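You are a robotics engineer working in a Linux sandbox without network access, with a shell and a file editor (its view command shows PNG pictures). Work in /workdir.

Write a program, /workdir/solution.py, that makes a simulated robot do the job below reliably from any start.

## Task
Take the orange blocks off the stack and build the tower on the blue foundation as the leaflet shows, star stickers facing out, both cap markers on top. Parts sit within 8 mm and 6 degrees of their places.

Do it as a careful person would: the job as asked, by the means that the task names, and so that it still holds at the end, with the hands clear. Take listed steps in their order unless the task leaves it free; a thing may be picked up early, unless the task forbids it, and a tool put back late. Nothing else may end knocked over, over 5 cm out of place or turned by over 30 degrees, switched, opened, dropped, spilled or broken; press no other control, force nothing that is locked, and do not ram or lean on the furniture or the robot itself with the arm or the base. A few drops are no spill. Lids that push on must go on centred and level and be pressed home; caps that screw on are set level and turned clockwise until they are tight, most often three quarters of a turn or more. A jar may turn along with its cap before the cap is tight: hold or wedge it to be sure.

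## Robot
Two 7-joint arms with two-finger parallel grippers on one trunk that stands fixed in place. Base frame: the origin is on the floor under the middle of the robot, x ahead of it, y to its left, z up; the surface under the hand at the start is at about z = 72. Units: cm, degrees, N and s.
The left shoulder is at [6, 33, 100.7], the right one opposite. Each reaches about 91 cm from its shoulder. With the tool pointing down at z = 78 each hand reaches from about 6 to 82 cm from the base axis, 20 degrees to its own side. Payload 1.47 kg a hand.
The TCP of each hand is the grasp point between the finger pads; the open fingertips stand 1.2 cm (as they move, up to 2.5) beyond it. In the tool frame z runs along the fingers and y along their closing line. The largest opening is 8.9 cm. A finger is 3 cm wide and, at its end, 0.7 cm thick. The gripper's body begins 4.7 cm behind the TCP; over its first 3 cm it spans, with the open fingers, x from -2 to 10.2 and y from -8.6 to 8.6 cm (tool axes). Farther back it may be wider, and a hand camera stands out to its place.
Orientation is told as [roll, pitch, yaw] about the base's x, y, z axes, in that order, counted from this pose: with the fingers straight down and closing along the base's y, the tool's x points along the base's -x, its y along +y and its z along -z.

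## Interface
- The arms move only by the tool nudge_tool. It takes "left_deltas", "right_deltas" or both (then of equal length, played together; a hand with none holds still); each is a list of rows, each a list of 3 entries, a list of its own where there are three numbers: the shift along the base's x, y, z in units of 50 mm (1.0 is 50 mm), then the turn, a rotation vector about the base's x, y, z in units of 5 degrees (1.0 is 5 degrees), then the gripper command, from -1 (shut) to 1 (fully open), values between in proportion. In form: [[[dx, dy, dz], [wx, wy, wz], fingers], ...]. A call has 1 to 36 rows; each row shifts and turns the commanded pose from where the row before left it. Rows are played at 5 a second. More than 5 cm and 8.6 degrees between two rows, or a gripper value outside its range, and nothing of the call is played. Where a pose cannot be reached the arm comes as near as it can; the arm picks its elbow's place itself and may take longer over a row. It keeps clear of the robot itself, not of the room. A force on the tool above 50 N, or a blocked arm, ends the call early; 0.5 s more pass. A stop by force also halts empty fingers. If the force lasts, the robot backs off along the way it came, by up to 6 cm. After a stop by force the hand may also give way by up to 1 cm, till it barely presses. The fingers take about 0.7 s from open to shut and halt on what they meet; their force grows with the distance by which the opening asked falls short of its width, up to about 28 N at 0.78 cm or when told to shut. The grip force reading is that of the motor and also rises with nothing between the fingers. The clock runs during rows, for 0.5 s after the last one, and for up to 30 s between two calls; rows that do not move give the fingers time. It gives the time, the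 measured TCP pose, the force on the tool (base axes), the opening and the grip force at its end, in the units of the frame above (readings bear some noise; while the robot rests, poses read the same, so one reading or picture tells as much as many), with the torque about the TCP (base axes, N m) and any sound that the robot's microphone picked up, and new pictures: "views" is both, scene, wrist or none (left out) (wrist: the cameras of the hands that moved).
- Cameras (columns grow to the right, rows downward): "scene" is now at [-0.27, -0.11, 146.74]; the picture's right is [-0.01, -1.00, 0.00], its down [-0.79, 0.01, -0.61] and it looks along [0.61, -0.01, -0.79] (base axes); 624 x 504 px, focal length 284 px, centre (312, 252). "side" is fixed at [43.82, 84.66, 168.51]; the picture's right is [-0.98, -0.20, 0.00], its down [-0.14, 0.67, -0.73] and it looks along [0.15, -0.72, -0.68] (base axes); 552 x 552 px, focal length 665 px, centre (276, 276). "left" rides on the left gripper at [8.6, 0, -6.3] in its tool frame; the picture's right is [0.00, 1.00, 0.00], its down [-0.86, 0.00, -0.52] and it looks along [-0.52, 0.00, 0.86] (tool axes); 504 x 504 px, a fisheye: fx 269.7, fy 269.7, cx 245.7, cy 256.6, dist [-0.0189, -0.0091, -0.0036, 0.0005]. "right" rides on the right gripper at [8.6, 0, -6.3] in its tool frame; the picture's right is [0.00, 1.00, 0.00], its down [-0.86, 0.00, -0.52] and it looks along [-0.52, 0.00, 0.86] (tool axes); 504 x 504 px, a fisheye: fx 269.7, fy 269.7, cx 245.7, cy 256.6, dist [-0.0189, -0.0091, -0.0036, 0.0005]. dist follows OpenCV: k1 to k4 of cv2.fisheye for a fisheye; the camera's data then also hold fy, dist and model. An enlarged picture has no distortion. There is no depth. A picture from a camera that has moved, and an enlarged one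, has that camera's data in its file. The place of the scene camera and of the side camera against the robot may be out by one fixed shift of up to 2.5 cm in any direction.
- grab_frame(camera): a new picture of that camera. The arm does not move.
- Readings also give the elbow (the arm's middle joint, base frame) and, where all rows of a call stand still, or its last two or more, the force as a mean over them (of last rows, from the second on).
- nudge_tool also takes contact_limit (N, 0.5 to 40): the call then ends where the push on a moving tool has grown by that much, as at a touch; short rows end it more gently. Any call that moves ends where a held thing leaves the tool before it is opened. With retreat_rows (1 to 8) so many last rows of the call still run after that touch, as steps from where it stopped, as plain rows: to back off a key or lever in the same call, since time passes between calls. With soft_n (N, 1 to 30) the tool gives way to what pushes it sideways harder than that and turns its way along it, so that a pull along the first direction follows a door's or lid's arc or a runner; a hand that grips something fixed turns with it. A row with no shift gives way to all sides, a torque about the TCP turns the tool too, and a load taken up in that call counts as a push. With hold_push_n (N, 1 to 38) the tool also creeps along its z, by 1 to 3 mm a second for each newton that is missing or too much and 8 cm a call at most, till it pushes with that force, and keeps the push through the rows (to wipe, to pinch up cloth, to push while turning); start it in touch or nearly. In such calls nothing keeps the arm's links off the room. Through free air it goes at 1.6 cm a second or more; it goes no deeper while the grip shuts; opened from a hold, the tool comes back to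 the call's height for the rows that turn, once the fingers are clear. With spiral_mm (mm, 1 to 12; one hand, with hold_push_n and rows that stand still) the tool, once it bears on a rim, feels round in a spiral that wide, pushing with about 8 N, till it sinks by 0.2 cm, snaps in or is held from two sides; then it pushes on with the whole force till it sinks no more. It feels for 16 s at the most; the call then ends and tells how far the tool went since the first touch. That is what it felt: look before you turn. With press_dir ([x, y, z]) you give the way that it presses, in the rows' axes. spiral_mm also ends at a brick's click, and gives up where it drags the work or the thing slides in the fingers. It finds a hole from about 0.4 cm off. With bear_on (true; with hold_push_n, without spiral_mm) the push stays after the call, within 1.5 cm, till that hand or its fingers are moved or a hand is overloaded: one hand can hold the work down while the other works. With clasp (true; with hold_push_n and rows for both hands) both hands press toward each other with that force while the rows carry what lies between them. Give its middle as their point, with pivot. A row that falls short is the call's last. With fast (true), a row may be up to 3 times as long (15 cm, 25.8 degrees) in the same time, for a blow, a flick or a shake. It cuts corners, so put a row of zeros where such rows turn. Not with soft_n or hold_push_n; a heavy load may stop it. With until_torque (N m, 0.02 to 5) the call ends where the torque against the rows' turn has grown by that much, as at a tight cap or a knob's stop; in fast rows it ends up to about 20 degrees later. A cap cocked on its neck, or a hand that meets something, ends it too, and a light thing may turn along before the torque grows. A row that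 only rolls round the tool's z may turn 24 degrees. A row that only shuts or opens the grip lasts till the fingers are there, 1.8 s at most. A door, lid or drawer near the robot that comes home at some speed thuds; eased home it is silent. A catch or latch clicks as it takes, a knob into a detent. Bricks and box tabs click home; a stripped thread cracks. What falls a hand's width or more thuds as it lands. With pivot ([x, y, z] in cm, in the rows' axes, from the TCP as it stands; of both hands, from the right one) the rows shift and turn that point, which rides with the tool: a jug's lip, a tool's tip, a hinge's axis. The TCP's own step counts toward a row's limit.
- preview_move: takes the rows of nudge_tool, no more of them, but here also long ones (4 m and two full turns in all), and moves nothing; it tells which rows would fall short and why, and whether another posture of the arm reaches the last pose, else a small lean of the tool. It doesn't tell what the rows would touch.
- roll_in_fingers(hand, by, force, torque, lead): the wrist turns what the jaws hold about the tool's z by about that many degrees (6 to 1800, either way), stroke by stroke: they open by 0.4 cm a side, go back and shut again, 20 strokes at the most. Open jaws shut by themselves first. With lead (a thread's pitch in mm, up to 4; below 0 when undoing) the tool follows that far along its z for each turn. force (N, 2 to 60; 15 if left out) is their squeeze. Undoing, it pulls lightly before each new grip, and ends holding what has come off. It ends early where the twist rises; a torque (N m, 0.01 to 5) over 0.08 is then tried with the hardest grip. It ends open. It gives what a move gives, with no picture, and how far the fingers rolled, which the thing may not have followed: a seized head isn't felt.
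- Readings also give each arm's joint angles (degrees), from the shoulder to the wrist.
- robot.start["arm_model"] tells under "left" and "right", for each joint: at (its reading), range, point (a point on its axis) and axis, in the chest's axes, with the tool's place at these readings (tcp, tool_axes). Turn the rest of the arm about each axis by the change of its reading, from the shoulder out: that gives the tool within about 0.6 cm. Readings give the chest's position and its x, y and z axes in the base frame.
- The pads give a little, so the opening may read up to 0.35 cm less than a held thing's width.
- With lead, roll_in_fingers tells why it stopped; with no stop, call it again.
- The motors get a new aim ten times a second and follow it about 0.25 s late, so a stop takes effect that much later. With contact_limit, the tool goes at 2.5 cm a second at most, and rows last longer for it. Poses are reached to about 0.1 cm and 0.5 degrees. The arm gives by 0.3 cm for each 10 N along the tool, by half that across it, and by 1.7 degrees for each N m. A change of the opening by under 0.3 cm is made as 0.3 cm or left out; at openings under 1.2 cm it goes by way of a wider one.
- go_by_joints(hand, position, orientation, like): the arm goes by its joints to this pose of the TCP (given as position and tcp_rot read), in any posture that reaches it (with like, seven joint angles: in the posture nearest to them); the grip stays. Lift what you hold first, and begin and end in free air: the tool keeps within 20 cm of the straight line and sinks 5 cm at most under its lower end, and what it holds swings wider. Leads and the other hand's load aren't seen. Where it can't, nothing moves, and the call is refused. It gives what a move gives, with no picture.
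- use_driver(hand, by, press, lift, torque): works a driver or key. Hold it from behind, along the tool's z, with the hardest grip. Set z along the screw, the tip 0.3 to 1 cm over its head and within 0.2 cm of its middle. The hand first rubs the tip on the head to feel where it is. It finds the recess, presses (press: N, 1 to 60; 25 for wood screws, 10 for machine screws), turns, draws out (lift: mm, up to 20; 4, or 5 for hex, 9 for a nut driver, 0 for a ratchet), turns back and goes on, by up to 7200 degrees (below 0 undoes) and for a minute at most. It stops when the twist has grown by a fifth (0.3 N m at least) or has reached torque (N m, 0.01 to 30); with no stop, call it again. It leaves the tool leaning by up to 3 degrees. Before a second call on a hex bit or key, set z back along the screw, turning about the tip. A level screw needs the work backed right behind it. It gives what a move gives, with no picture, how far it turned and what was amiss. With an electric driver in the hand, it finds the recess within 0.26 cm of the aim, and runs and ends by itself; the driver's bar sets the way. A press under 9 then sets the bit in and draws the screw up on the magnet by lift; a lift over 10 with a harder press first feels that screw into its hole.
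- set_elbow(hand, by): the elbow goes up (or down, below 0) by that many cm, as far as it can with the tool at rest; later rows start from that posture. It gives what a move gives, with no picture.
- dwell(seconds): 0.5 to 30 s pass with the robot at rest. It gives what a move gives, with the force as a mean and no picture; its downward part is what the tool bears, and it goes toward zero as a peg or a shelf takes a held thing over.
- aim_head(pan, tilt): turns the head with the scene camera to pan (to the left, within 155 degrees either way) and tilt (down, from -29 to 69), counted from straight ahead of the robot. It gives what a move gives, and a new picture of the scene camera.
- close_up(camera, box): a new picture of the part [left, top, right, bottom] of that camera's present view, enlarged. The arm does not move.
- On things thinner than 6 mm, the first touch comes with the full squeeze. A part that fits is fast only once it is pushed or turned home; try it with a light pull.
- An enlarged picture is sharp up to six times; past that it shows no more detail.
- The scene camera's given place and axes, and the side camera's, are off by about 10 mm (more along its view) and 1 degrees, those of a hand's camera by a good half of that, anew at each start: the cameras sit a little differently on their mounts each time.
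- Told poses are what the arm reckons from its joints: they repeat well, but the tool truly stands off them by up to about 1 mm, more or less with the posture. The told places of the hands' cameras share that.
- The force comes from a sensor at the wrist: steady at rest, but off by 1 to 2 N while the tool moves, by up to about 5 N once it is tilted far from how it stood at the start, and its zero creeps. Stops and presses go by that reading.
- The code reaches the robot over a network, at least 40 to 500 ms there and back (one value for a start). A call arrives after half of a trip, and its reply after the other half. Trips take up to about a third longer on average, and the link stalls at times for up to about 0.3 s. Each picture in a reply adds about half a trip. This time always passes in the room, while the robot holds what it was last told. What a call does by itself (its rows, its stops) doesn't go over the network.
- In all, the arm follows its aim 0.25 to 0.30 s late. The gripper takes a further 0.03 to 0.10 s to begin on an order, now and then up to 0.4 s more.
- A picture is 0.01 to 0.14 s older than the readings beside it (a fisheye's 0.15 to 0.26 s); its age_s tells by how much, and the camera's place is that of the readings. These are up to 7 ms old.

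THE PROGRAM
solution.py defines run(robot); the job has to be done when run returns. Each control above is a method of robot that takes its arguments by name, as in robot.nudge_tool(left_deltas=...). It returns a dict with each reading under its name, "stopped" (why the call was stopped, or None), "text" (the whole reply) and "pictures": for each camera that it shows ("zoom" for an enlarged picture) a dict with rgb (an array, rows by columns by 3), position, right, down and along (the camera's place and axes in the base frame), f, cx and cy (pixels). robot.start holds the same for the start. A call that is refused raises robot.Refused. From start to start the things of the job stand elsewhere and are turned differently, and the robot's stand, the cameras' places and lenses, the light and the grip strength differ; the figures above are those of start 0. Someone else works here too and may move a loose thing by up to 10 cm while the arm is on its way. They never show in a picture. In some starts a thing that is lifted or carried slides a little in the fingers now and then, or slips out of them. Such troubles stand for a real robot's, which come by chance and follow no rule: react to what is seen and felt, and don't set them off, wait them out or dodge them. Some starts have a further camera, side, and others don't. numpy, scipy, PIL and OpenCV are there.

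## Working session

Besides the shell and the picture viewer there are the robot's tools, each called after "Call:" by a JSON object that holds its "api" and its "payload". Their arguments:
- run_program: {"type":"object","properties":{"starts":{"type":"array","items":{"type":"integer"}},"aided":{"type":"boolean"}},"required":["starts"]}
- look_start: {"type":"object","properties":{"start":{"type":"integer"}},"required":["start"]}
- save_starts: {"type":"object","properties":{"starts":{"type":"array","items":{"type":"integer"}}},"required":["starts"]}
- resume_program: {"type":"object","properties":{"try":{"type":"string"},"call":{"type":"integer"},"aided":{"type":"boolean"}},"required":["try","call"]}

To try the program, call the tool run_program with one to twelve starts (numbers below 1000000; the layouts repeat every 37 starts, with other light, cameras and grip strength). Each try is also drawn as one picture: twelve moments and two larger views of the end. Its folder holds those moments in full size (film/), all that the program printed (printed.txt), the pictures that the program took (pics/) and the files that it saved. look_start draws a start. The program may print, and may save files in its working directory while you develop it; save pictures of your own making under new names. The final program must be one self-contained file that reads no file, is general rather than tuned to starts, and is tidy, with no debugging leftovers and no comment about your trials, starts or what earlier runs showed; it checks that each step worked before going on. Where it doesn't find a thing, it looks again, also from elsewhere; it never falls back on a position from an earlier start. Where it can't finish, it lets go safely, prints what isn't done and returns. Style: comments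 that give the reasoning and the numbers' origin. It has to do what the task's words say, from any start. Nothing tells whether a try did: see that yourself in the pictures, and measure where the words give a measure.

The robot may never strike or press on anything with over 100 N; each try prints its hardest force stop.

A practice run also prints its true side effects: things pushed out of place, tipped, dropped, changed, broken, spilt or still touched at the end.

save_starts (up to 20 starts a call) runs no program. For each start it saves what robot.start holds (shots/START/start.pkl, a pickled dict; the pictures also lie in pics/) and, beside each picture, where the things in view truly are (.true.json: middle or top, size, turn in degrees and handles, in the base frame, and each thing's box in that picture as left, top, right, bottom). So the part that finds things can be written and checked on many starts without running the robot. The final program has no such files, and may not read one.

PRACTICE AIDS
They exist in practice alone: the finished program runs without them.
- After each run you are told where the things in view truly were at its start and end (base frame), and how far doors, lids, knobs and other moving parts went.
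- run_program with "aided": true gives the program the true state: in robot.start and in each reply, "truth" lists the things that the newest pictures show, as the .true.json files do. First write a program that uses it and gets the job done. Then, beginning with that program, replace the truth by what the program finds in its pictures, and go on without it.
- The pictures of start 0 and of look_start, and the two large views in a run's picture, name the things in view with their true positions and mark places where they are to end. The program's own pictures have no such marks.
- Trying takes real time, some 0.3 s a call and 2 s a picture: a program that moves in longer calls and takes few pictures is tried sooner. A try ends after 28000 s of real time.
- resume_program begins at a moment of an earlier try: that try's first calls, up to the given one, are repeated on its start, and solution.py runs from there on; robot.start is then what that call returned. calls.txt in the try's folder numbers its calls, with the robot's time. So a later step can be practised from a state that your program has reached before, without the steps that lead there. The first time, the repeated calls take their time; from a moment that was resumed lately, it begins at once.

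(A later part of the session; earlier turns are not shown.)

View /workdir/v/sheet0.png

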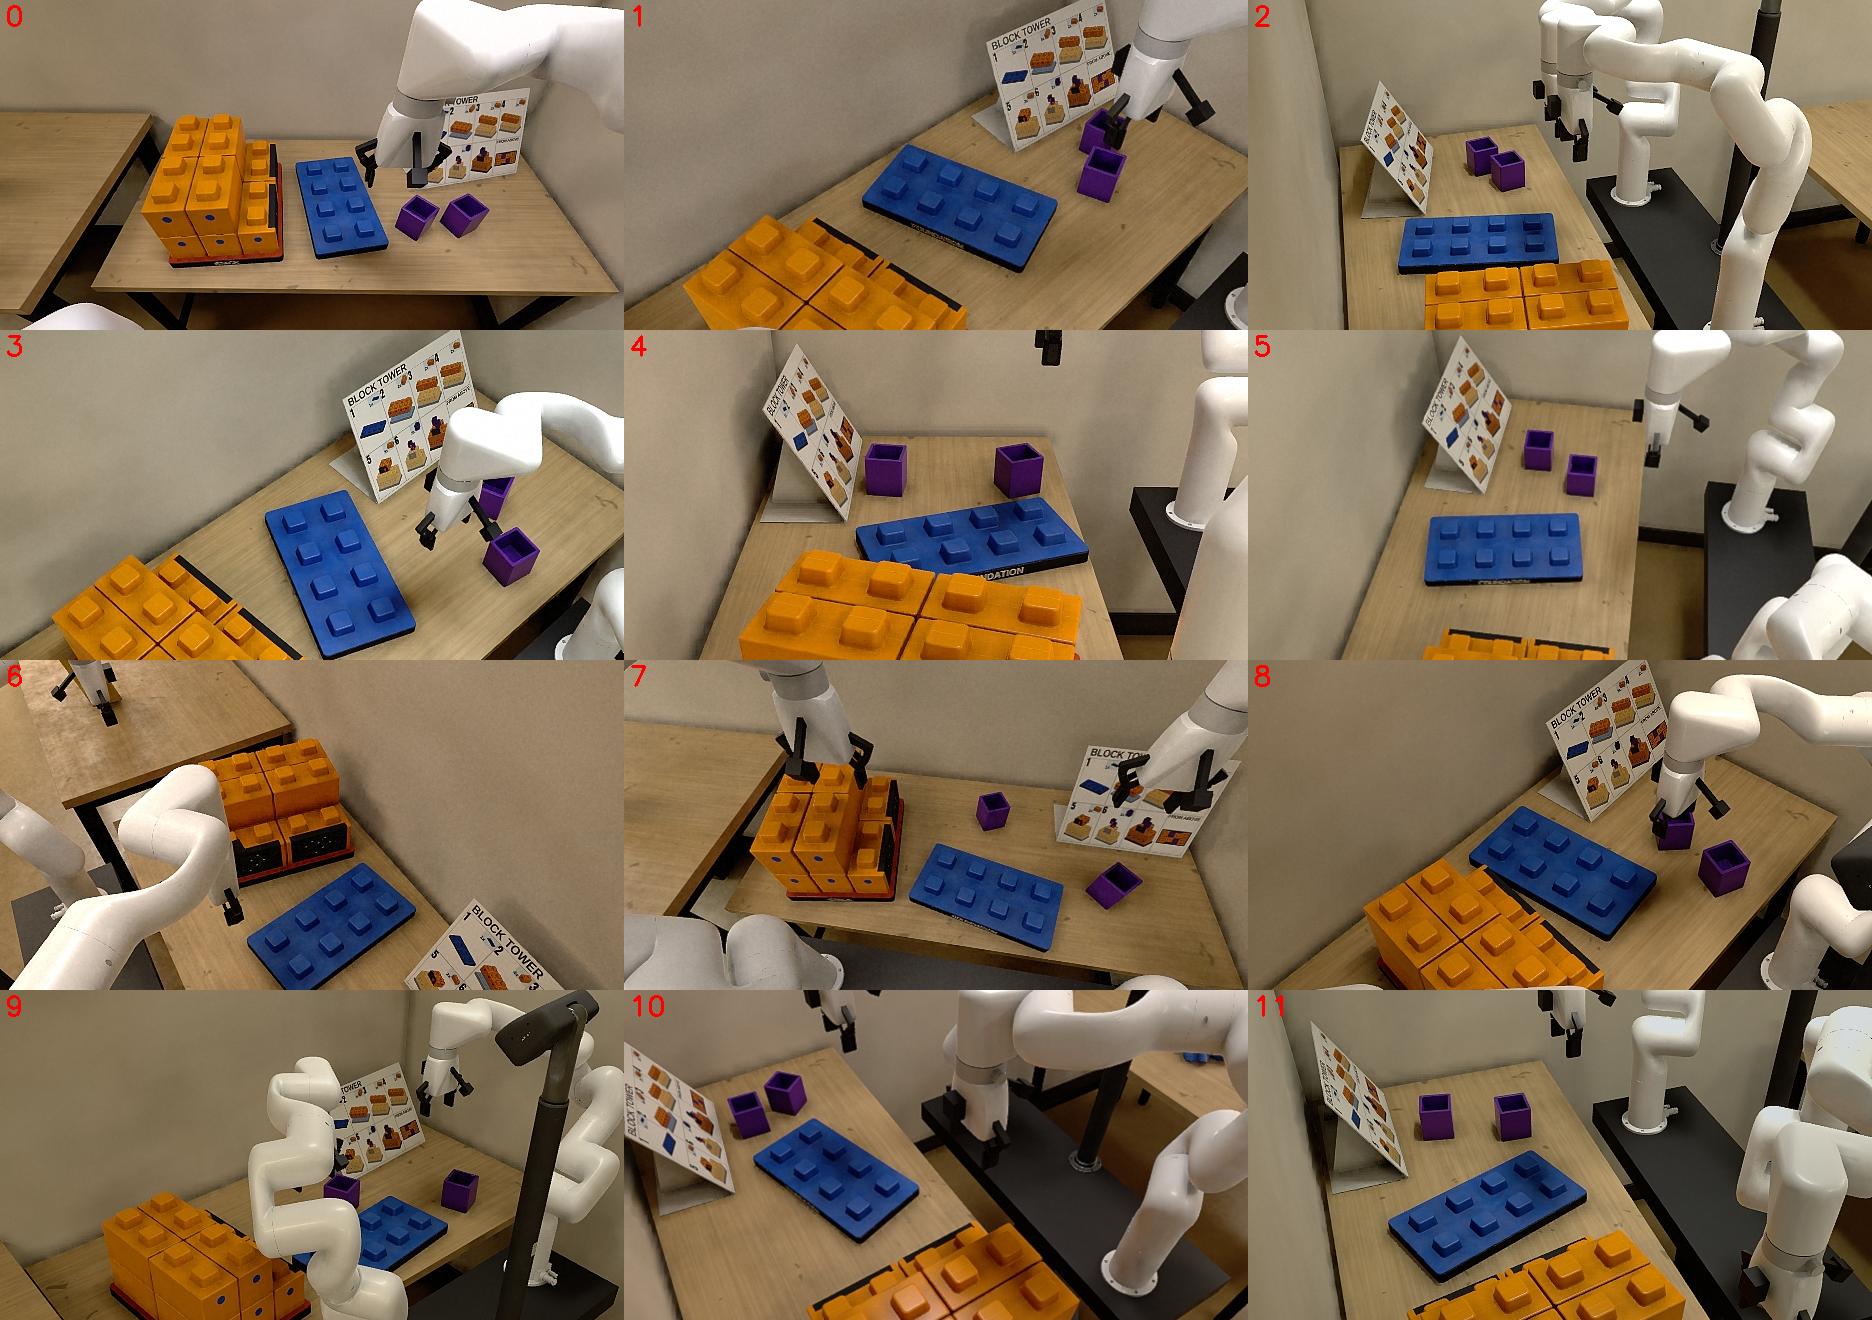

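```bash
cd /workdir; cat > summ.py <<'E'
import pickle,cv2,numpy as np,sys,json,glob
def load(i): return pickle.load(open(f'shots/{i}/start.pkl','rb'))
for i in range(37):
    s=load(i)
    T={}
    for f in glob.glob(f'shots/{i}/pics/*.true.json'):
        for t in json.load(open(f))['things']:
            key=(t['name'],tuple(t['centre']))
            T[key]=t
    p=s['pictures']['scene']
    print('==',i,list(s['pictures']),'L',s['left_position'],s['left_tcp_rot'],'R',s['right_position'],s['right_tcp_rot'],s.get('head pan, tilt'),s.get('chest position'),'cam',p['position'],p['f'],p['rgb'].shape)
    bl=[t for t in T.values() if 'block' in t['name']]
    for k,t in sorted(T.items()):
        if t['name']!='practice block': print('   ',t['name'],t['centre'],t['yaw'],t['tilt'], t['size'] if 'block' not in t['name'] else '')
    print('    n blocks',len(bl), [t['centre'] for t in bl if t['centre'][2]>t['centre'][2]*0+88])
E
python3 summ.py > v/all.txt; cat v/all.txt | cut -c1-260
```

```text
== 0 ['scene', 'right', 'left', 'side'] L [33.67, 61.93, 115.44] [0.0, 0.0, -0.1] R [42.8, -17.39, 107.33] [0.0, 0.1, 0.1] [-0.6, 52.3] [0.0, -0.0, 100.7] cam [-2.7000e-01 -1.1000e-01  1.4674e+02] 283.6 (504, 624, 3)
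    cap marker [59.3, -34.5, 76.7] 44.0 0 [8.6, 8.6, 9.4]
    cap marker [60.4, -49.8, 76.7] 119.0 0 [8.6, 8.6, 9.4]
    foundation plate [69.6, -9.6, 74.8] 11.0 0 [43.7, 23.0, 5.5]
    starred practice block [56.3, 14.6, 81.3] -85.0 0 
    starred practice block [76.9, 16.4, 81.3] -85.0 0 
    n blocks 10 [[55.4, 24.9, 91.5], [76.0, 26.7, 91.5], [54.6, 35.2, 91.5], [75.1, 37.0, 91.5]]
== 1 ['scene', 'right', 'left', 'side'] L [31.46, 63.95, 114.45] [0.0, 0.0, -0.1] R [37.08, -12.6, 117.89] [0.0, 0.0, 0.0] None [-0.0, 0.01, 100.71] cam [  6.43  57.8  179.42] 562.3 (504, 624, 3)
    cap marker [52.4, -39.5, 76.7] -159.0 0 [8.6, 8.6, 9.4]
    cap marker [61.0, -51.6, 76.7] -172.0 0 [8.6, 8.6, 9.4]
    foundation plate [71.3, -8.3, 74.8] -161.0 0 [43.7, 23.0, 5.5]
    starred practice block [52.1, 23.4, 81.3] -78.0 0 
    starred practice block [72.3, 27.8, 81.3] -78.0 0 
    n blocks 10 [[49.9, 33.4, 91.5], [70.1, 37.9, 91.5], [47.7, 43.5, 91.5], [67.9, 47.9, 91.5]]
== 2 ['scene', 'right', 'left', 'side'] L [38.24, 8.44, 117.92] [0.1, 0.0, 0.0] R [34.88, -17.74, 110.12] [0.0, -0.1, -0.1] None [-0.01, 0.01, 100.7] cam [ 79.12 135.67 191.16] 692.4 (504, 624, 3)
    cap marker [40.7, -53.8, 76.7] 11.0 0 [8.6, 8.6, 9.4]
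    cap marker [46.8, -65.4, 76.7] -79.0 0 [8.6, 8.6, 9.4]
    foundation plate [56.0, -22.1, 74.8] -11.0 0 [43.7, 23.0, 5.5]
    starred practice block [42.6, 15.1, 81.3] -98.0 0 
    starred practice block [63.1, 12.3, 81.3] -98.0 0 
    n blocks 10 [[44.0, 25.3, 91.5], [64.5, 22.5, 91.5], [45.4, 35.5, 91.5], [65.9, 32.8, 91.5]]
== 3 ['scene', 'right', 'left', 'side'] L [32.49, 63.07, 110.86] [0.0, 0.0, 0.0] R [36.9, -13.18, 109.36] [-0.1, 0.0, 0.0] None [-0.0, 0.0, 100.68] cam [ -7.98  56.98 214.75] 692.4 (504, 624, 3)
    cap marker [34.0, -40.6, 76.7] 170.0 0 [8.6, 8.6, 9.4]
    cap marker [50.6, -52.4, 76.7] -69.0 0 [8.6, 8.6, 9.4]
    foundation plate [60.5, -8.0, 74.8] 160.0 0 [43.7, 23.0, 5.5]
    starred practice block [51.5, 23.0, 81.3] -83.0 0 
    starred practice block [72.0, 25.5, 81.3] -83.0 0 
    n blocks 10 [[50.3, 33.3, 91.5], [70.8, 35.7, 91.5], [49.0, 43.5, 91.5], [69.5, 46.0, 91.5]]
== 4 ['scene', 'right', 'left', 'side'] L [45.83, 65.82, 104.96] [0.0, 0.0, 0.0] R [43.65, -26.0, 113.0] [0.0, 0.1, -0.2] None [0.02, -0.02, 100.71] cam [ 64.55  99.09 153.4 ] 692.4 (504, 624, 3)
    cap marker [43.5, -49.3, 76.7] 111.0 0 [8.6, 8.6, 9.4]
    cap marker [74.7, -49.0, 76.7] 173.0 0 [8.6, 8.6, 9.4]
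    foundation plate [56.1, -22.3, 74.8] -162.0 0 [43.7, 23.0, 5.5]
    starred practice block [52.2, 15.6, 81.3] -105.0 0 
    starred practice block [72.1, 10.2, 81.3] -105.0 0 
    n blocks 10 [[54.9, 25.6, 91.5], [74.8, 20.1, 91.5], [57.6, 35.5, 91.5], [77.5, 30.1, 91.5]]
== 5 ['scene', 'right', 'left', 'side'] L [32.35, 63.2, 115.38] [-0.1, 0.0, -0.1] R [37.14, -12.39, 116.7] [0.0, 0.0, 0.0] None [0.01, 0.0, 100.7] cam [ 44.91  91.66 212.54] 611.7 (504, 624, 3)
    cap marker [55.1, -40.2, 76.7] -89.0 0 [8.6, 8.6, 9.4]
    cap marker [69.7, -49.1, 76.7] 92.0 0 [8.6, 8.6, 9.4]
    foundation plate [73.8, -11.6, 74.8] -170.0 0 [43.7, 23.0, 5.5]
    starred practice block [50.2, 27.2, 81.3] -89.0 0 
    starred practice block [70.8, 27.4, 81.3] -89.0 0 
    n blocks 10 [[50.1, 37.5, 91.5], [70.7, 37.7, 91.5], [50.0, 47.8, 91.5], [70.6, 48.0, 91.5]]
== 6 ['scene', 'right', 'left', 'side'] L [33.2, 62.4, 111.72] [0.0, 0.0, 0.0] R [35.82, -15.82, 114.73] [0.0, 0.0, 0.0] None [-0.0, 0.01, 100.7] cam [ 26.99 -68.93 181.78] 462.7 (504, 624, 3)
    cap marker [34.2, -39.7, 76.7] 54.0 0 [8.6, 8.6, 9.4]
    cap marker [53.3, -51.0, 76.7] 138.0 0 [8.6, 8.6, 9.4]
    foundation plate [64.3, -8.7, 74.8] -171.0 0 [43.7, 23.0, 5.5]
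    starred practice block [54.0, 23.1, 81.3] -101.0 0 
    starred practice block [74.2, 19.3, 81.3] -101.0 0 
    n blocks 10 [[55.9, 33.2, 91.5], [76.1, 29.4, 91.5], [57.8, 43.4, 91.5], [78.1, 39.5, 91.5]]
== 7 ['scene', 'right', 'left', 'side'] L [37.9, 26.55, 111.92] [0.0, 0.0, 0.0] R [43.39, -32.98, 109.57] [0.0, 0.0, 0.0] [9.0, 61.5] [0.01, 0.01, 100.7] cam [ -1.91   1.31 145.25] 261.7 (504, 624, 3)
    cap marker [45.8, -45.9, 76.7] 44.0 0 [8.6, 8.6, 9.4]
    cap marker [71.4, -8.0, 76.7] -64.0 0 [8.6, 8.6, 9.4]
    foundation plate [39.3, -8.5, 74.8] -104.0 0 [43.7, 23.0, 5.5]
    stack plate [51.2, 39.1, 74.8] -82.0 0 [33.4, 43.7, 5.5]
    starred practice block [42.5, 27.4, 81.3] -82.0 0 
    starred practice block [63.0, 30.5, 81.3] -82.0 0 
    n blocks 10 [[41.4, 37.5, 91.5], [61.7, 40.8, 91.5], [39.6, 48.0, 91.5], [60.2, 51.0, 91.5]]
== 8 ['scene', 'right', 'left', 'side'] L [39.85, 54.46, 108.92] [0.1, 0.0, 0.0] R [37.78, -26.71, 108.34] [0.0, -0.1, 0.0] None [0.01, -0.02, 100.71] cam [-10.63  60.1  208.58] 692.4 (504, 624, 3)
    cap marker [33.4, -48.2, 76.7] -24.0 0 [8.6, 8.6, 9.4]
    cap marker [51.3, -52.2, 76.7] 134.0 0 [8.6, 8.6, 9.4]
    foundation plate [65.9, -24.0, 74.8] 5.0 0 [43.7, 23.0, 5.5]
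    starred practice block [44.3, 2.8, 81.3] -97.0 0 
    starred practice block [64.7, 0.2, 81.3] -97.0 0 
    n blocks 10 [[45.6, 13.1, 91.5], [66.0, 10.4, 91.5], [46.9, 23.3, 91.5], [67.3, 20.7, 91.5]]
== 9 ['scene', 'right', 'left', 'side'] L [34.23, 18.99, 111.05] [0.0, 0.0, 0.0] R [43.41, -33.03, 109.59] [0.0, 0.0, -0.1] None [-0.01, 0.01, 100.7] cam [-69.21 105.67 193.52] 692.4 (504, 624, 3)
    cap marker [42.1, -46.8, 76.7] 109.0 0 [8.6, 8.6, 9.4]
    cap marker [63.8, -16.6, 76.7] 110.0 0 [8.6, 8.6, 9.4]
    foundation plate [42.8, -10.0, 74.8] 96.0 0 [43.7, 23.0, 5.5]
    starred practice block [43.5, 28.1, 81.3] -85.0 0 
    starred practice block [64.1, 30.0, 81.3] -85.0 0 
    n blocks 10 [[42.5, 38.3, 91.5], [63.1, 40.3, 91.5], [41.6, 48.6, 91.5], [62.1, 50.5, 91.5]]
== 10 ['scene', 'right', 'left', 'side'] L [37.63, 11.0, 111.89] [0.0, 0.0, 0.1] R [43.42, -33.1, 111.89] [0.1, -0.1, -0.2] None [0.02, 0.02, 100.69] cam [ 74.99  58.24 168.22] 472.1 (504, 624, 3)
    cap marker [51.8, -69.0, 76.7] -139.0 0 [8.6, 8.6, 9.4]
    cap marker [64.8, -64.5, 76.7] -4.0 0 [8.6, 8.6, 9.4]
    foundation plate [52.1, -32.0, 74.8] 108.0 0 [43.7, 23.0, 5.5]
    stack plate [53.2, 24.2, 74.8] -88.0 0 [33.4, 43.7, 5.5]
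    starred practice block [43.2, 13.6, 81.3] -88.0 0 
    starred practice block [63.9, 14.3, 81.3] -88.0 0 
    n blocks 10 [[42.9, 23.9, 91.5], [63.5, 24.6, 91.5], [43.0, 34.3, 91.5], [63.3, 34.9, 91.5]]
== 11 ['scene', 'right', 'left', 'side'] L [33.18, 62.39, 108.04] [-0.1, -0.1, 0.2] R [36.17, -14.93, 113.66] [0.0, 0.1, 0.0] None [-0.0, -0.01, 100.7] cam [ 80.19 111.16 186.1 ] 692.4 (504, 624, 3)
    cap marker [41.1, -43.8, 76.7] 176.0 0 [8.6, 8.6, 9.4]
    cap marker [60.9, -50.7, 76.7] -101.0 0 [8.6, 8.6, 9.4]
    foundation plate [56.4, -12.1, 74.8] 21.0 0 [43.7, 23.0, 5.5]
    starred practice block [50.2, 21.8, 81.3] -79.0 0 
    starred practice block [70.5, 25.8, 81.3] -79.0 0 
    n blocks 10 [[48.2, 31.9, 91.5], [68.5, 35.9, 91.5], [46.2, 42.0, 91.5], [66.5, 46.0, 91.5]]
== 12 ['scene', 'right', 'left', 'side'] L [31.76, 63.72, 112.09] [0.0, 0.0, 0.0] R [36.45, -14.2, 113.97] [0.1, 0.0, 0.0] None [0.01, -0.02, 100.7] cam [ 15.55  61.37 178.52] 589.6 (504, 624, 3)
    cap marker [46.9, -30.4, 76.7] -137.0 0 [8.6, 8.6, 9.4]
    cap marker [60.8, -36.7, 76.7] 89.0 0 [8.6, 8.6, 9.4]
    foundation plate [67.8, -5.1, 74.8] 175.0 0 [43.7, 23.0, 5.5]
    starred practice block [53.6, 20.2, 81.3] -84.0 0 
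    starred practice block [74.1, 22.2, 81.3] -84.0 0 
    n blocks 10 [[52.6, 30.5, 91.5], [73.1, 32.5, 91.5], [51.6, 40.7, 91.5], [72.1, 42.8, 91.5]]
== 13 ['scene', 'right', 'left', 'side'] L [46.27, 65.34, 109.81] [0.0, 0.0, -0.1] R [35.36, -16.82, 111.05] [0.0, 0.0, -0.1] [-5.1, 52.6] [0.03, 0.0, 100.71] cam [ -0.35  -0.88 146.68] 300.1 (504, 624, 3)
    cap marker [49.2, -66.0, 76.7] 126.0 0 [8.6, 8.6, 9.4]
    cap marker [79.3, -28.2, 76.7] -23.0 0 [8.6, 8.6, 9.4]
    foundation plate [45.5, -31.9, 74.8] 84.0 0 [43.7, 23.0, 5.5]
    starred practice block [53.3, 11.8, 81.3] -89.0 0 
    starred practice block [73.9, 12.1, 81.3] -89.0 0 
    n blocks 10 [[53.1, 22.1, 91.5], [73.8, 22.4, 91.5], [53.0, 32.4, 91.5], [73.6, 32.7, 91.5]]
== 14 ['scene', 'right', 'left', 'side'] L [33.33, 62.33, 112.54] [0.1, 0.0, 0.0] R [37.73, -10.6, 106.99] [0.0, -0.1, -0.1] None [0.01, 0.0, 100.7] cam [ 85.31 106.28 192.65] 692.4 (504, 624, 3)
    cap marker [41.3, -46.1, 76.7] -4.0 0 [8.6, 8.6, 9.4]
    cap marker [65.6, -49.0, 76.7] -28.0 0 [8.6, 8.6, 9.4]
    foundation plate [69.8, -13.3, 74.8] -163.0 0 [43.7, 23.0, 5.5]
    starred practice block [46.4, 23.7, 81.3] -91.0 0 
    starred practice block [67.0, 23.3, 81.3] -91.0 0 
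    n blocks 10 [[46.6, 34.0, 91.5], [67.2, 33.6, 91.5], [46.8, 44.3, 91.5], [67.4, 43.9, 91.5]]
== 15 ['scene', 'right', 'left', 'side'] L [30.36, 64.83, 116.64] [0.1, 0.0, 0.0] R [37.21, -12.18, 117.57] [0.0, 0.0, 0.0] [4.1, 44.0] [-0.01, -0.01, 100.7] cam [  0.87   0.8  148.26] 287.7 (504, 624, 3)
    cap marker [39.6, -42.0, 76.7] 82.0 0 [8.6, 8.6, 9.4]
    cap marker [64.2, -37.7, 76.7] -53.0 0 [8.6, 8.6, 9.4]
    foundation plate [68.3, -7.0, 74.8] -38.0 0 [43.7, 23.0, 5.5]
    starred practice block [49.0, 29.2, 81.3] -100.0 0 
    starred practice block [69.4, 25.6, 81.3] -100.0 0 
    n blocks 10 [[50.8, 39.3, 91.5], [71.1, 35.8, 91.5], [52.6, 49.5, 91.5], [72.9, 46.0, 91.5]]
== 16 ['scene', 'right', 'left', 'side'] L [39.14, 55.48, 111.11] [0.0, 0.0, 0.0] R [37.01, -27.78, 111.66] [-0.1, 0.0, -0.1] None [-0.01, -0.01, 100.7] cam [ -7.05 -72.01 174.38] 446.5 (504, 624, 3)
    cap marker [29.6, -33.6, 76.7] 160.0 0 [8.6, 8.6, 9.4]
    cap marker [57.0, -59.3, 76.7] 158.0 0 [8.6, 8.6, 9.4]
    foundation plate [64.8, -25.8, 74.8] 1.0 0 [43.7, 23.0, 5.5]
    starred practice block [40.3, 12.2, 81.3] -110.0 0 
    starred practice block [59.7, 5.2, 81.3] -110.0 0 
    n blocks 10 [[43.8, 21.9, 91.5], [63.2, 14.9, 91.5], [47.3, 31.6, 91.5], [66.7, 24.6, 91.5]]
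== 17 ['scene', 'right', 'left', 'side'] L [30.0, 65.09, 110.71] [-0.1, 0.0, 0.0] R [45.7, -7.1, 113.29] [0.0, 0.0, 0.0] [5.3, 52.5] [0.01, 0.01, 100.7] cam [ -0.34   0.91 146.71] 259.4 (504, 624, 3)
    cap marker [46.4, -45.1, 76.7] 137.0 0 [8.6, 8.6, 9.4]
    cap marker [63.9, -43.1, 76.7] -109.0 0 [8.6, 8.6, 9.4]
    foundation plate [56.3, -5.5, 74.8] 19.0 0 [43.7, 23.0, 5.5]
    starred practice block [53.5, 30.5, 81.3] -98.0 0 
    starred practice block [74.0, 27.6, 81.3] -98.0 0 
    n blocks 10 [[55.0, 40.8, 91.5], [75.4, 37.8, 91.5], [56.5, 51.0, 91.5], [76.9, 48.1, 91.5]]
== 18 ['scene', 'right', 'left', 'side'] L [32.76, 62.82, 110.53] [0.0, 0.0, 0.0] R [37.78, -10.3, 114.78] [-0.1, 0.0, 0.0] None [-0.0, -0.0, 100.71] cam [ 61.58  63.94 186.87] 487.0 (504, 624, 3)
    cap marker [36.7, -49.8, 76.7] 71.0 0 [8.6, 8.6, 9.4]
    cap marker [57.2, -44.7, 76.7] -64.0 0 [8.6, 8.6, 9.4]
    foundation plate [73.0, -10.3, 74.8] 90.0 0 [43.7, 23.0, 5.5]
    starred practice block [50.3, 22.0, 81.3] -86.0 0 
    starred practice block [70.9, 23.6, 81.3] -86.0 0 
    n blocks 10 [[49.5, 32.3, 91.5], [70.1, 33.9, 91.5], [48.7, 42.6, 91.5], [69.3, 44.2, 91.5]]
== 19 ['scene', 'right', 'left', 'side'] L [37.89, 9.89, 115.86] [0.0, -0.1, 0.0] R [37.1, -27.6, 110.31] [0.1, 0.0, 0.1] [-3.7, 50.9] [0.02, 0.0, 100.71] cam [-7.0000e-02 -6.5000e-01  1.4699e+02] 262.4 (504, 624, 3)
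    cap marker [46.5, -48.3, 76.7] 140.0 0 [8.6, 8.6, 9.4]
    cap marker [58.9, -61.3, 76.7] 102.0 0 [8.6, 8.6, 9.4]
    foundation plate [50.5, -22.7, 74.8] 1.0 0 [43.7, 23.0, 5.5]
    starred practice block [48.9, 8.3, 81.3] -81.0 0 
    starred practice block [69.2, 11.5, 81.3] -81.0 0 
    n blocks 10 [[47.2, 18.4, 91.5], [67.6, 21.7, 91.5], [45.6, 28.6, 91.5], [66.0, 31.9, 91.5]]
== 20 ['scene', 'right', 'left', 'side'] L [30.84, 64.41, 108.86] [0.0, 0.0, 0.1] R [37.69, -10.58, 117.48] [0.0, 0.1, -0.1] None [0.0, -0.01, 100.7] cam [ 47.8   71.96 186.62] 486.6 (504, 624, 3)
    cap marker [40.4, -23.4, 76.7] 148.0 0 [8.6, 8.6, 9.4]
    cap marker [42.5, -45.5, 76.7] 103.0 0 [8.6, 8.6, 9.4]
    foundation plate [67.9, -15.0, 74.8] 92.0 0 [43.7, 23.0, 5.5]
    starred practice block [48.9, 25.7, 81.3] -95.0 0 
    starred practice block [69.5, 23.7, 81.3] -95.0 0 
    n blocks 10 [[49.9, 35.9, 91.5], [70.4, 34.0, 91.5], [50.9, 46.2, 91.5], [71.4, 44.2, 91.5]]
== 21 ['scene', 'right', 'left', 'side'] L [27.04, 67.14, 116.86] [0.0, 0.0, 0.0] R [39.15, -1.43, 116.94] [0.0, 0.2, -0.6] None [0.01, 0.01, 100.71] cam [ 61.12  70.72 187.91] 469.1 (504, 624, 3)
    cap marker [46.3, -32.5, 76.7] -56.0 0 [8.6, 8.6, 9.4]
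    cap marker [62.1, -32.6, 76.7] -33.0 0 [8.6, 8.6, 9.4]
    foundation plate [54.6, -1.5, 74.8] -44.0 0 [43.7, 23.0, 5.5]
    starred practice block [52.3, 32.3, 81.3] -82.0 0 
    starred practice block [72.7, 35.3, 81.3] -82.0 0 
    n blocks 10 [[50.8, 42.6, 91.5], [71.2, 45.5, 91.5], [49.3, 52.8, 91.5], [69.8, 55.7, 91.5]]
== 22 ['scene', 'right', 'left', 'side'] L [33.06, 62.46, 112.6] [-0.2, 0.0, 0.0] R [36.56, -13.98, 112.42] [0.1, 0.0, 0.1] None [0.01, -0.0, 100.7] cam [ 18.88 -68.95 190.79] 490.1 (504, 624, 3)
    cap marker [41.2, -51.9, 76.7] 120.0 0 [8.6, 8.6, 9.4]
    cap marker [59.4, -57.0, 76.7] 63.0 0 [8.6, 8.6, 9.4]
    foundation plate [47.6, -12.6, 74.8] -114.0 0 [43.7, 23.0, 5.5]
    starred practice block [40.4, 26.6, 81.3] -102.0 0 
    starred practice block [60.6, 22.3, 81.3] -102.0 0 
    n blocks 10 [[42.6, 36.7, 91.5], [62.7, 32.4, 91.5], [44.7, 46.8, 91.5], [64.9, 42.5, 91.5]]
== 23 ['scene', 'right', 'left', 'side'] L [31.77, 63.67, 113.87] [0.0, 0.0, 0.0] R [38.26, -8.26, 114.8] [-0.1, 0.0, 0.0] [4.6, 46.7] [0.02, -0.0, 100.69] cam [  0.51   0.86 147.75] 234.2 (504, 624, 3)
    cap marker [49.9, -36.8, 76.7] -61.0 0 [8.6, 8.6, 9.4]
    cap marker [68.3, -33.1, 76.7] 165.0 0 [8.6, 8.6, 9.4]
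    foundation plate [61.1, -8.0, 74.8] 15.0 0 [43.7, 23.0, 5.5]
    starred practice block [45.7, 21.6, 81.3] -99.0 0 
    starred practice block [66.1, 18.4, 81.3] -99.0 0 
    n blocks 10 [[47.3, 31.8, 91.5], [67.7, 28.6, 91.5], [48.9, 42.0, 91.5], [69.3, 38.8, 91.5]]
== 24 ['scene', 'right', 'left', 'side'] L [45.22, 66.54, 107.46] [-0.1, 0.0, 0.0] R [36.0, -15.38, 113.81] [0.0, -0.1, 0.1] None [-0.0, 0.01, 100.7] cam [  8.04   1.15 210.72] 578.9 (504, 624, 3)
    cap marker [50.8, -59.7, 76.7] 5.0 0 [8.6, 8.6, 9.4]
    cap marker [71.1, -54.3, 76.7] -108.0 0 [8.6, 8.6, 9.4]
    foundation plate [59.8, -20.4, 74.8] 72.0 0 [43.7, 23.0, 5.5]
    starred practice block [47.1, 16.0, 81.3] -87.0 0 
    starred practice block [67.7, 17.0, 81.3] -87.0 0 
    n blocks 10 [[46.6, 26.3, 91.5], [67.2, 27.3, 91.5], [46.1, 36.6, 91.5], [66.7, 37.6, 91.5]]
== 25 ['scene', 'right', 'left', 'side'] L [32.63, 62.87, 115.98] [0.0, 0.0, -0.1] R [36.04, -15.36, 110.86] [0.1, -0.1, 0.0] None [-0.01, -0.01, 100.7] cam [ 13.47  50.48 189.19] 562.2 (504, 624, 3)
    cap marker [59.3, -29.9, 76.7] -178.0 0 [8.6, 8.6, 9.4]
    cap marker [63.0, -63.1, 76.7] -4.0 0 [8.6, 8.6, 9.4]
    foundation plate [73.7, -7.5, 74.8] 176.0 0 [43.7, 23.0, 5.5]
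    starred practice block [54.5, 16.0, 81.3] -84.0 0 
    starred practice block [75.0, 18.2, 81.3] -84.0 0 
    n blocks 10 [[53.4, 26.3, 91.5], [73.9, 28.5, 91.5], [52.3, 36.5, 91.5], [72.8, 38.7, 91.5]]
== 26 ['scene', 'right', 'left', 'side'] L [36.86, 27.94, 108.37] [0.0, 0.0, 0.0] R [37.01, -12.81, 108.76] [-0.1, 0.0, 0.0] None [0.02, -0.01, 100.7] cam [ 75.16 193.58 213.43] 692.4 (504, 624, 3)
    cap marker [53.2, -48.5, 76.7] -149.0 0 [8.6, 8.6, 9.4]
    cap marker [56.8, -29.3, 76.7] 4.0 0 [8.6, 8.6, 9.4]
    foundation plate [60.4, -5.9, 74.8] 176.0 0 [43.7, 23.0, 5.5]
    stack plate [54.3, 37.1, 74.8] -84.0 0 [33.4, 43.7, 5.5]
    starred practice block [45.1, 25.8, 81.3] -84.0 0 
    starred practice block [65.7, 27.9, 81.3] -84.0 0 
    n blocks 10 [[44.1, 36.0, 91.5], [64.6, 38.1, 91.5], [43.0, 46.3, 91.5], [63.6, 48.4, 91.5]]
== 27 ['scene', 'right', 'left', 'side'] L [27.26, 66.94, 108.67] [0.0, 0.0, 0.0] R [31.91, -2.91, 116.21] [-0.1, 0.0, 0.1] None [-0.01, -0.01, 100.7] cam [ 29.39 142.67 217.09] 692.4 (504, 624, 3)
    cap marker [46.0, -47.0, 76.7] 133.0 0 [8.6, 8.6, 9.4]
    cap marker [58.3, -20.2, 76.7] -118.0 0 [8.6, 8.6, 9.4]
    foundation plate [59.5, 4.5, 74.8] -15.0 0 [43.7, 23.0, 5.5]
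    starred practice block [53.5, 31.7, 81.3] -81.0 0 
    starred practice block [73.9, 35.0, 81.3] -81.0 0 
    n blocks 10 [[51.8, 41.9, 91.5], [72.2, 45.2, 91.5], [50.2, 52.1, 91.5], [70.6, 55.4, 91.5]]
== 28 ['scene', 'right', 'left', 'side'] L [32.55, 63.0, 107.0] [0.0, 0.0, 0.0] R [36.45, -14.4, 113.97] [0.0, 0.0, 0.0] None [0.01, 0.0, 100.69] cam [ 54.72  91.   157.04] 605.2 (504, 624, 3)
    cap marker [44.2, -40.1, 76.7] 5.0 0 [8.6, 8.6, 9.4]
    cap marker [56.0, -56.0, 76.7] -30.0 0 [8.6, 8.6, 9.4]
    foundation plate [55.4, -13.6, 74.8] -12.0 0 [43.7, 23.0, 5.5]
    starred practice block [52.2, 22.5, 81.3] -87.0 0 
    starred practice block [72.9, 23.7, 81.3] -87.0 0 
    n blocks 10 [[51.7, 32.8, 91.5], [72.3, 34.0, 91.5], [51.1, 43.1, 91.5], [71.7, 44.3, 91.5]]
== 29 ['scene', 'right', 'left', 'side'] L [30.66, 64.54, 110.7] [0.0, 0.0, 0.0] R [37.81, -10.05, 112.86] [0.0, 0.0, 0.0] None [-0.01, 0.01, 100.7] cam [  8.66  57.93 178.14] 590.4 (504, 624, 3)
    cap marker [43.1, -36.7, 76.7] 173.0 0 [8.6, 8.6, 9.4]
    cap marker [57.2, -31.5, 76.7] 172.0 0 [8.6, 8.6, 9.4]
    foundation plate [52.5, -4.6, 74.8] -175.0 0 [43.7, 23.0, 5.5]
    starred practice block [51.3, 19.6, 81.3] -79.0 0 
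    starred practice block [71.5, 23.6, 81.3] -79.0 0 
    n blocks 10 [[49.3, 29.7, 91.5], [69.5, 33.8, 91.5], [47.2, 39.8, 91.5], [67.5, 43.9, 91.5]]
== 30 ['scene', 'right', 'left', 'side'] L [32.36, 63.15, 116.91] [0.0, 0.0, 0.1] R [36.94, -12.98, 110.93] [0.0, 0.0, 0.0] None [0.01, 0.0, 100.7] cam [ -0.25 -54.08 182.39] 442.3 (504, 624, 3)
    cap marker [43.8, -46.4, 76.7] -61.0 0 [8.6, 8.6, 9.4]
    cap marker [58.8, -41.5, 76.7] 145.0 0 [8.6, 8.6, 9.4]
    foundation plate [55.5, -14.3, 74.8] 169.0 0 [43.7, 23.0, 5.5]
    starred practice block [49.4, 24.2, 81.3] -89.0 0 
    starred practice block [70.1, 24.7, 81.3] -89.0 0 
    n blocks 10 [[49.2, 34.6, 91.5], [69.8, 35.0, 91.5], [49.0, 44.9, 91.5], [69.6, 45.3, 91.5]]
== 31 ['scene', 'right', 'left', 'side'] L [34.32, 18.89, 112.6] [0.0, 0.0, 0.0] R [38.7, -5.72, 107.58] [-0.1, 0.1, 0.0] None [-0.0, 0.01, 100.7] cam [ 73.15  75.16 166.37] 513.3 (504, 624, 3)
    cap marker [31.5, -14.6, 76.7] 37.0 0 [8.6, 8.6, 9.4]
    cap marker [42.5, -40.9, 76.7] -93.0 0 [8.6, 8.6, 9.4]
    foundation plate [64.5, -6.9, 74.8] 178.0 0 [43.7, 23.0, 5.5]
    starred practice block [46.9, 26.2, 81.3] -77.0 0 
    starred practice block [67.1, 30.7, 81.3] -77.0 0 
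    n blocks 10 [[44.7, 36.2, 91.5], [64.8, 40.7, 91.5], [42.4, 46.3, 91.5], [62.6, 50.8, 91.5]]
== 32 ['scene', 'right', 'left', 'side'] L [35.04, 60.61, 116.89] [0.0, 0.0, 0.0] R [35.23, -17.16, 116.34] [0.0, 0.0, -0.1] None [-0.0, 0.0, 100.71] cam [  4.47  40.39 190.66] 608.6 (504, 624, 3)
    cap marker [45.5, -44.8, 76.7] 129.0 0 [8.6, 8.6, 9.4]
    cap marker [63.7, -46.8, 76.7] 156.0 0 [8.6, 8.6, 9.4]
    foundation plate [59.6, -15.8, 74.8] 21.0 0 [43.7, 23.0, 5.5]
    starred practice block [48.6, 15.8, 81.3] -78.0 0 
    starred practice block [68.8, 20.1, 81.3] -78.0 0 
    n blocks 10 [[46.4, 25.9, 91.5], [66.6, 30.2, 91.5], [44.3, 35.9, 91.5], [64.5, 40.3, 91.5]]
== 33 ['scene', 'right', 'left', 'side'] L [44.98, 66.86, 104.96] [0.0, 0.0, 0.0] R [34.29, -18.92, 112.09] [-0.1, -0.1, 0.0] None [0.0, -0.01, 100.69] cam [ 65.81  21.99 212.03] 532.5 (504, 624, 3)
    cap marker [36.8, -35.8, 76.7] 22.0 0 [8.6, 8.6, 9.4]
    cap marker [59.2, -39.1, 76.7] 150.0 0 [8.6, 8.6, 9.4]
    foundation plate [66.9, -17.5, 74.8] -180.0 0 [43.7, 23.0, 5.5]
    starred practice block [47.5, 9.4, 81.3] -81.0 0 
    starred practice block [67.9, 12.5, 81.3] -81.0 0 
    n blocks 10 [[46.0, 19.6, 91.5], [66.4, 22.7, 91.5], [44.5, 29.9, 91.5], [64.9, 32.9, 91.5]]
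== 34 ['scene', 'right', 'left', 'side'] L [34.98, 60.62, 113.21] [0.0, 0.0, -0.1] R [54.95, -33.08, 109.59] [0.0, 0.0, -0.1] None [-0.0, -0.01, 100.69] cam [ -6.03 -65.39 174.47] 460.0 (504, 624, 3)
    cap marker [58.5, -49.8, 76.7] -118.0 0 [8.6, 8.6, 9.4]
    cap marker [63.7, -37.4, 76.7] 86.0 0 [8.6, 8.6, 9.4]
    foundation plate [48.7, -14.5, 74.8] -167.0 0 [43.7, 23.0, 5.5]
    leaflet [80.6, -54.0, 85.3] -92.0 0 [42.0, 19.3, 26.5]
    starred practice block [45.8, 12.0, 81.3] -80.0 0 
    starred practice block [66.2, 15.4, 81.3] -80.0 0 
    n blocks 10 [[44.0, 22.0, 91.5], [64.5, 25.4, 91.5], [42.0, 32.6, 91.5], [62.3, 35.7, 91.5]]
== 35 ['scene', 'right', 'left', 'side'] L [39.21, 24.65, 109.44] [0.0, 0.1, 0.1] R [38.37, -7.78, 115.55] [0.0, 0.0, 0.0] [8.0, 53.9] [-0.0, 0.01, 100.71] cam [ -0.62   1.35 146.45] 245.1 (504, 624, 3)
    cap marker [38.8, -35.8, 76.7] 132.0 0 [8.6, 8.6, 9.4]
    cap marker [56.5, -30.3, 76.7] 142.0 0 [8.6, 8.6, 9.4]
    foundation plate [52.6, -3.7, 74.8] -23.0 0 [43.7, 23.0, 5.5]
    stack plate [61.1, 35.5, 74.8] -93.0 0 [33.4, 43.7, 5.5]
    starred practice block [50.3, 25.6, 81.3] -93.0 0 
    starred practice block [71.0, 24.7, 81.3] -93.0 0 
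    n blocks 10 [[50.8, 36.0, 91.5], [71.4, 35.0, 91.5], [51.3, 46.3, 91.5], [71.9, 45.3, 91.5]]
== 36 ['scene', 'right', 'left', 'side'] L [32.29, 63.19, 114.31] [-0.1, 0.1, -0.1] R [37.22, -12.12, 108.62] [0.0, 0.0, 0.0] None [0.02, 0.0, 100.7] cam [ 80.07 153.64 199.13] 692.4 (504, 624, 3)
    cap marker [44.3, -43.6, 76.7] 29.0 0 [8.6, 8.6, 9.4]
    cap marker [63.7, -37.9, 76.7] 151.0 0 [8.6, 8.6, 9.4]
    foundation plate [64.9, -9.3, 74.8] -9.0 0 [43.7, 23.0, 5.5]
    starred practice block [45.9, 19.9, 81.3] -81.0 0 
    starred practice block [66.3, 23.0, 81.3] -81.0 0 
    n blocks 10 [[44.4, 30.1, 91.5], [64.8, 33.2, 91.5], [42.8, 40.3, 91.5], [63.2, 43.4, 91.5]]
```

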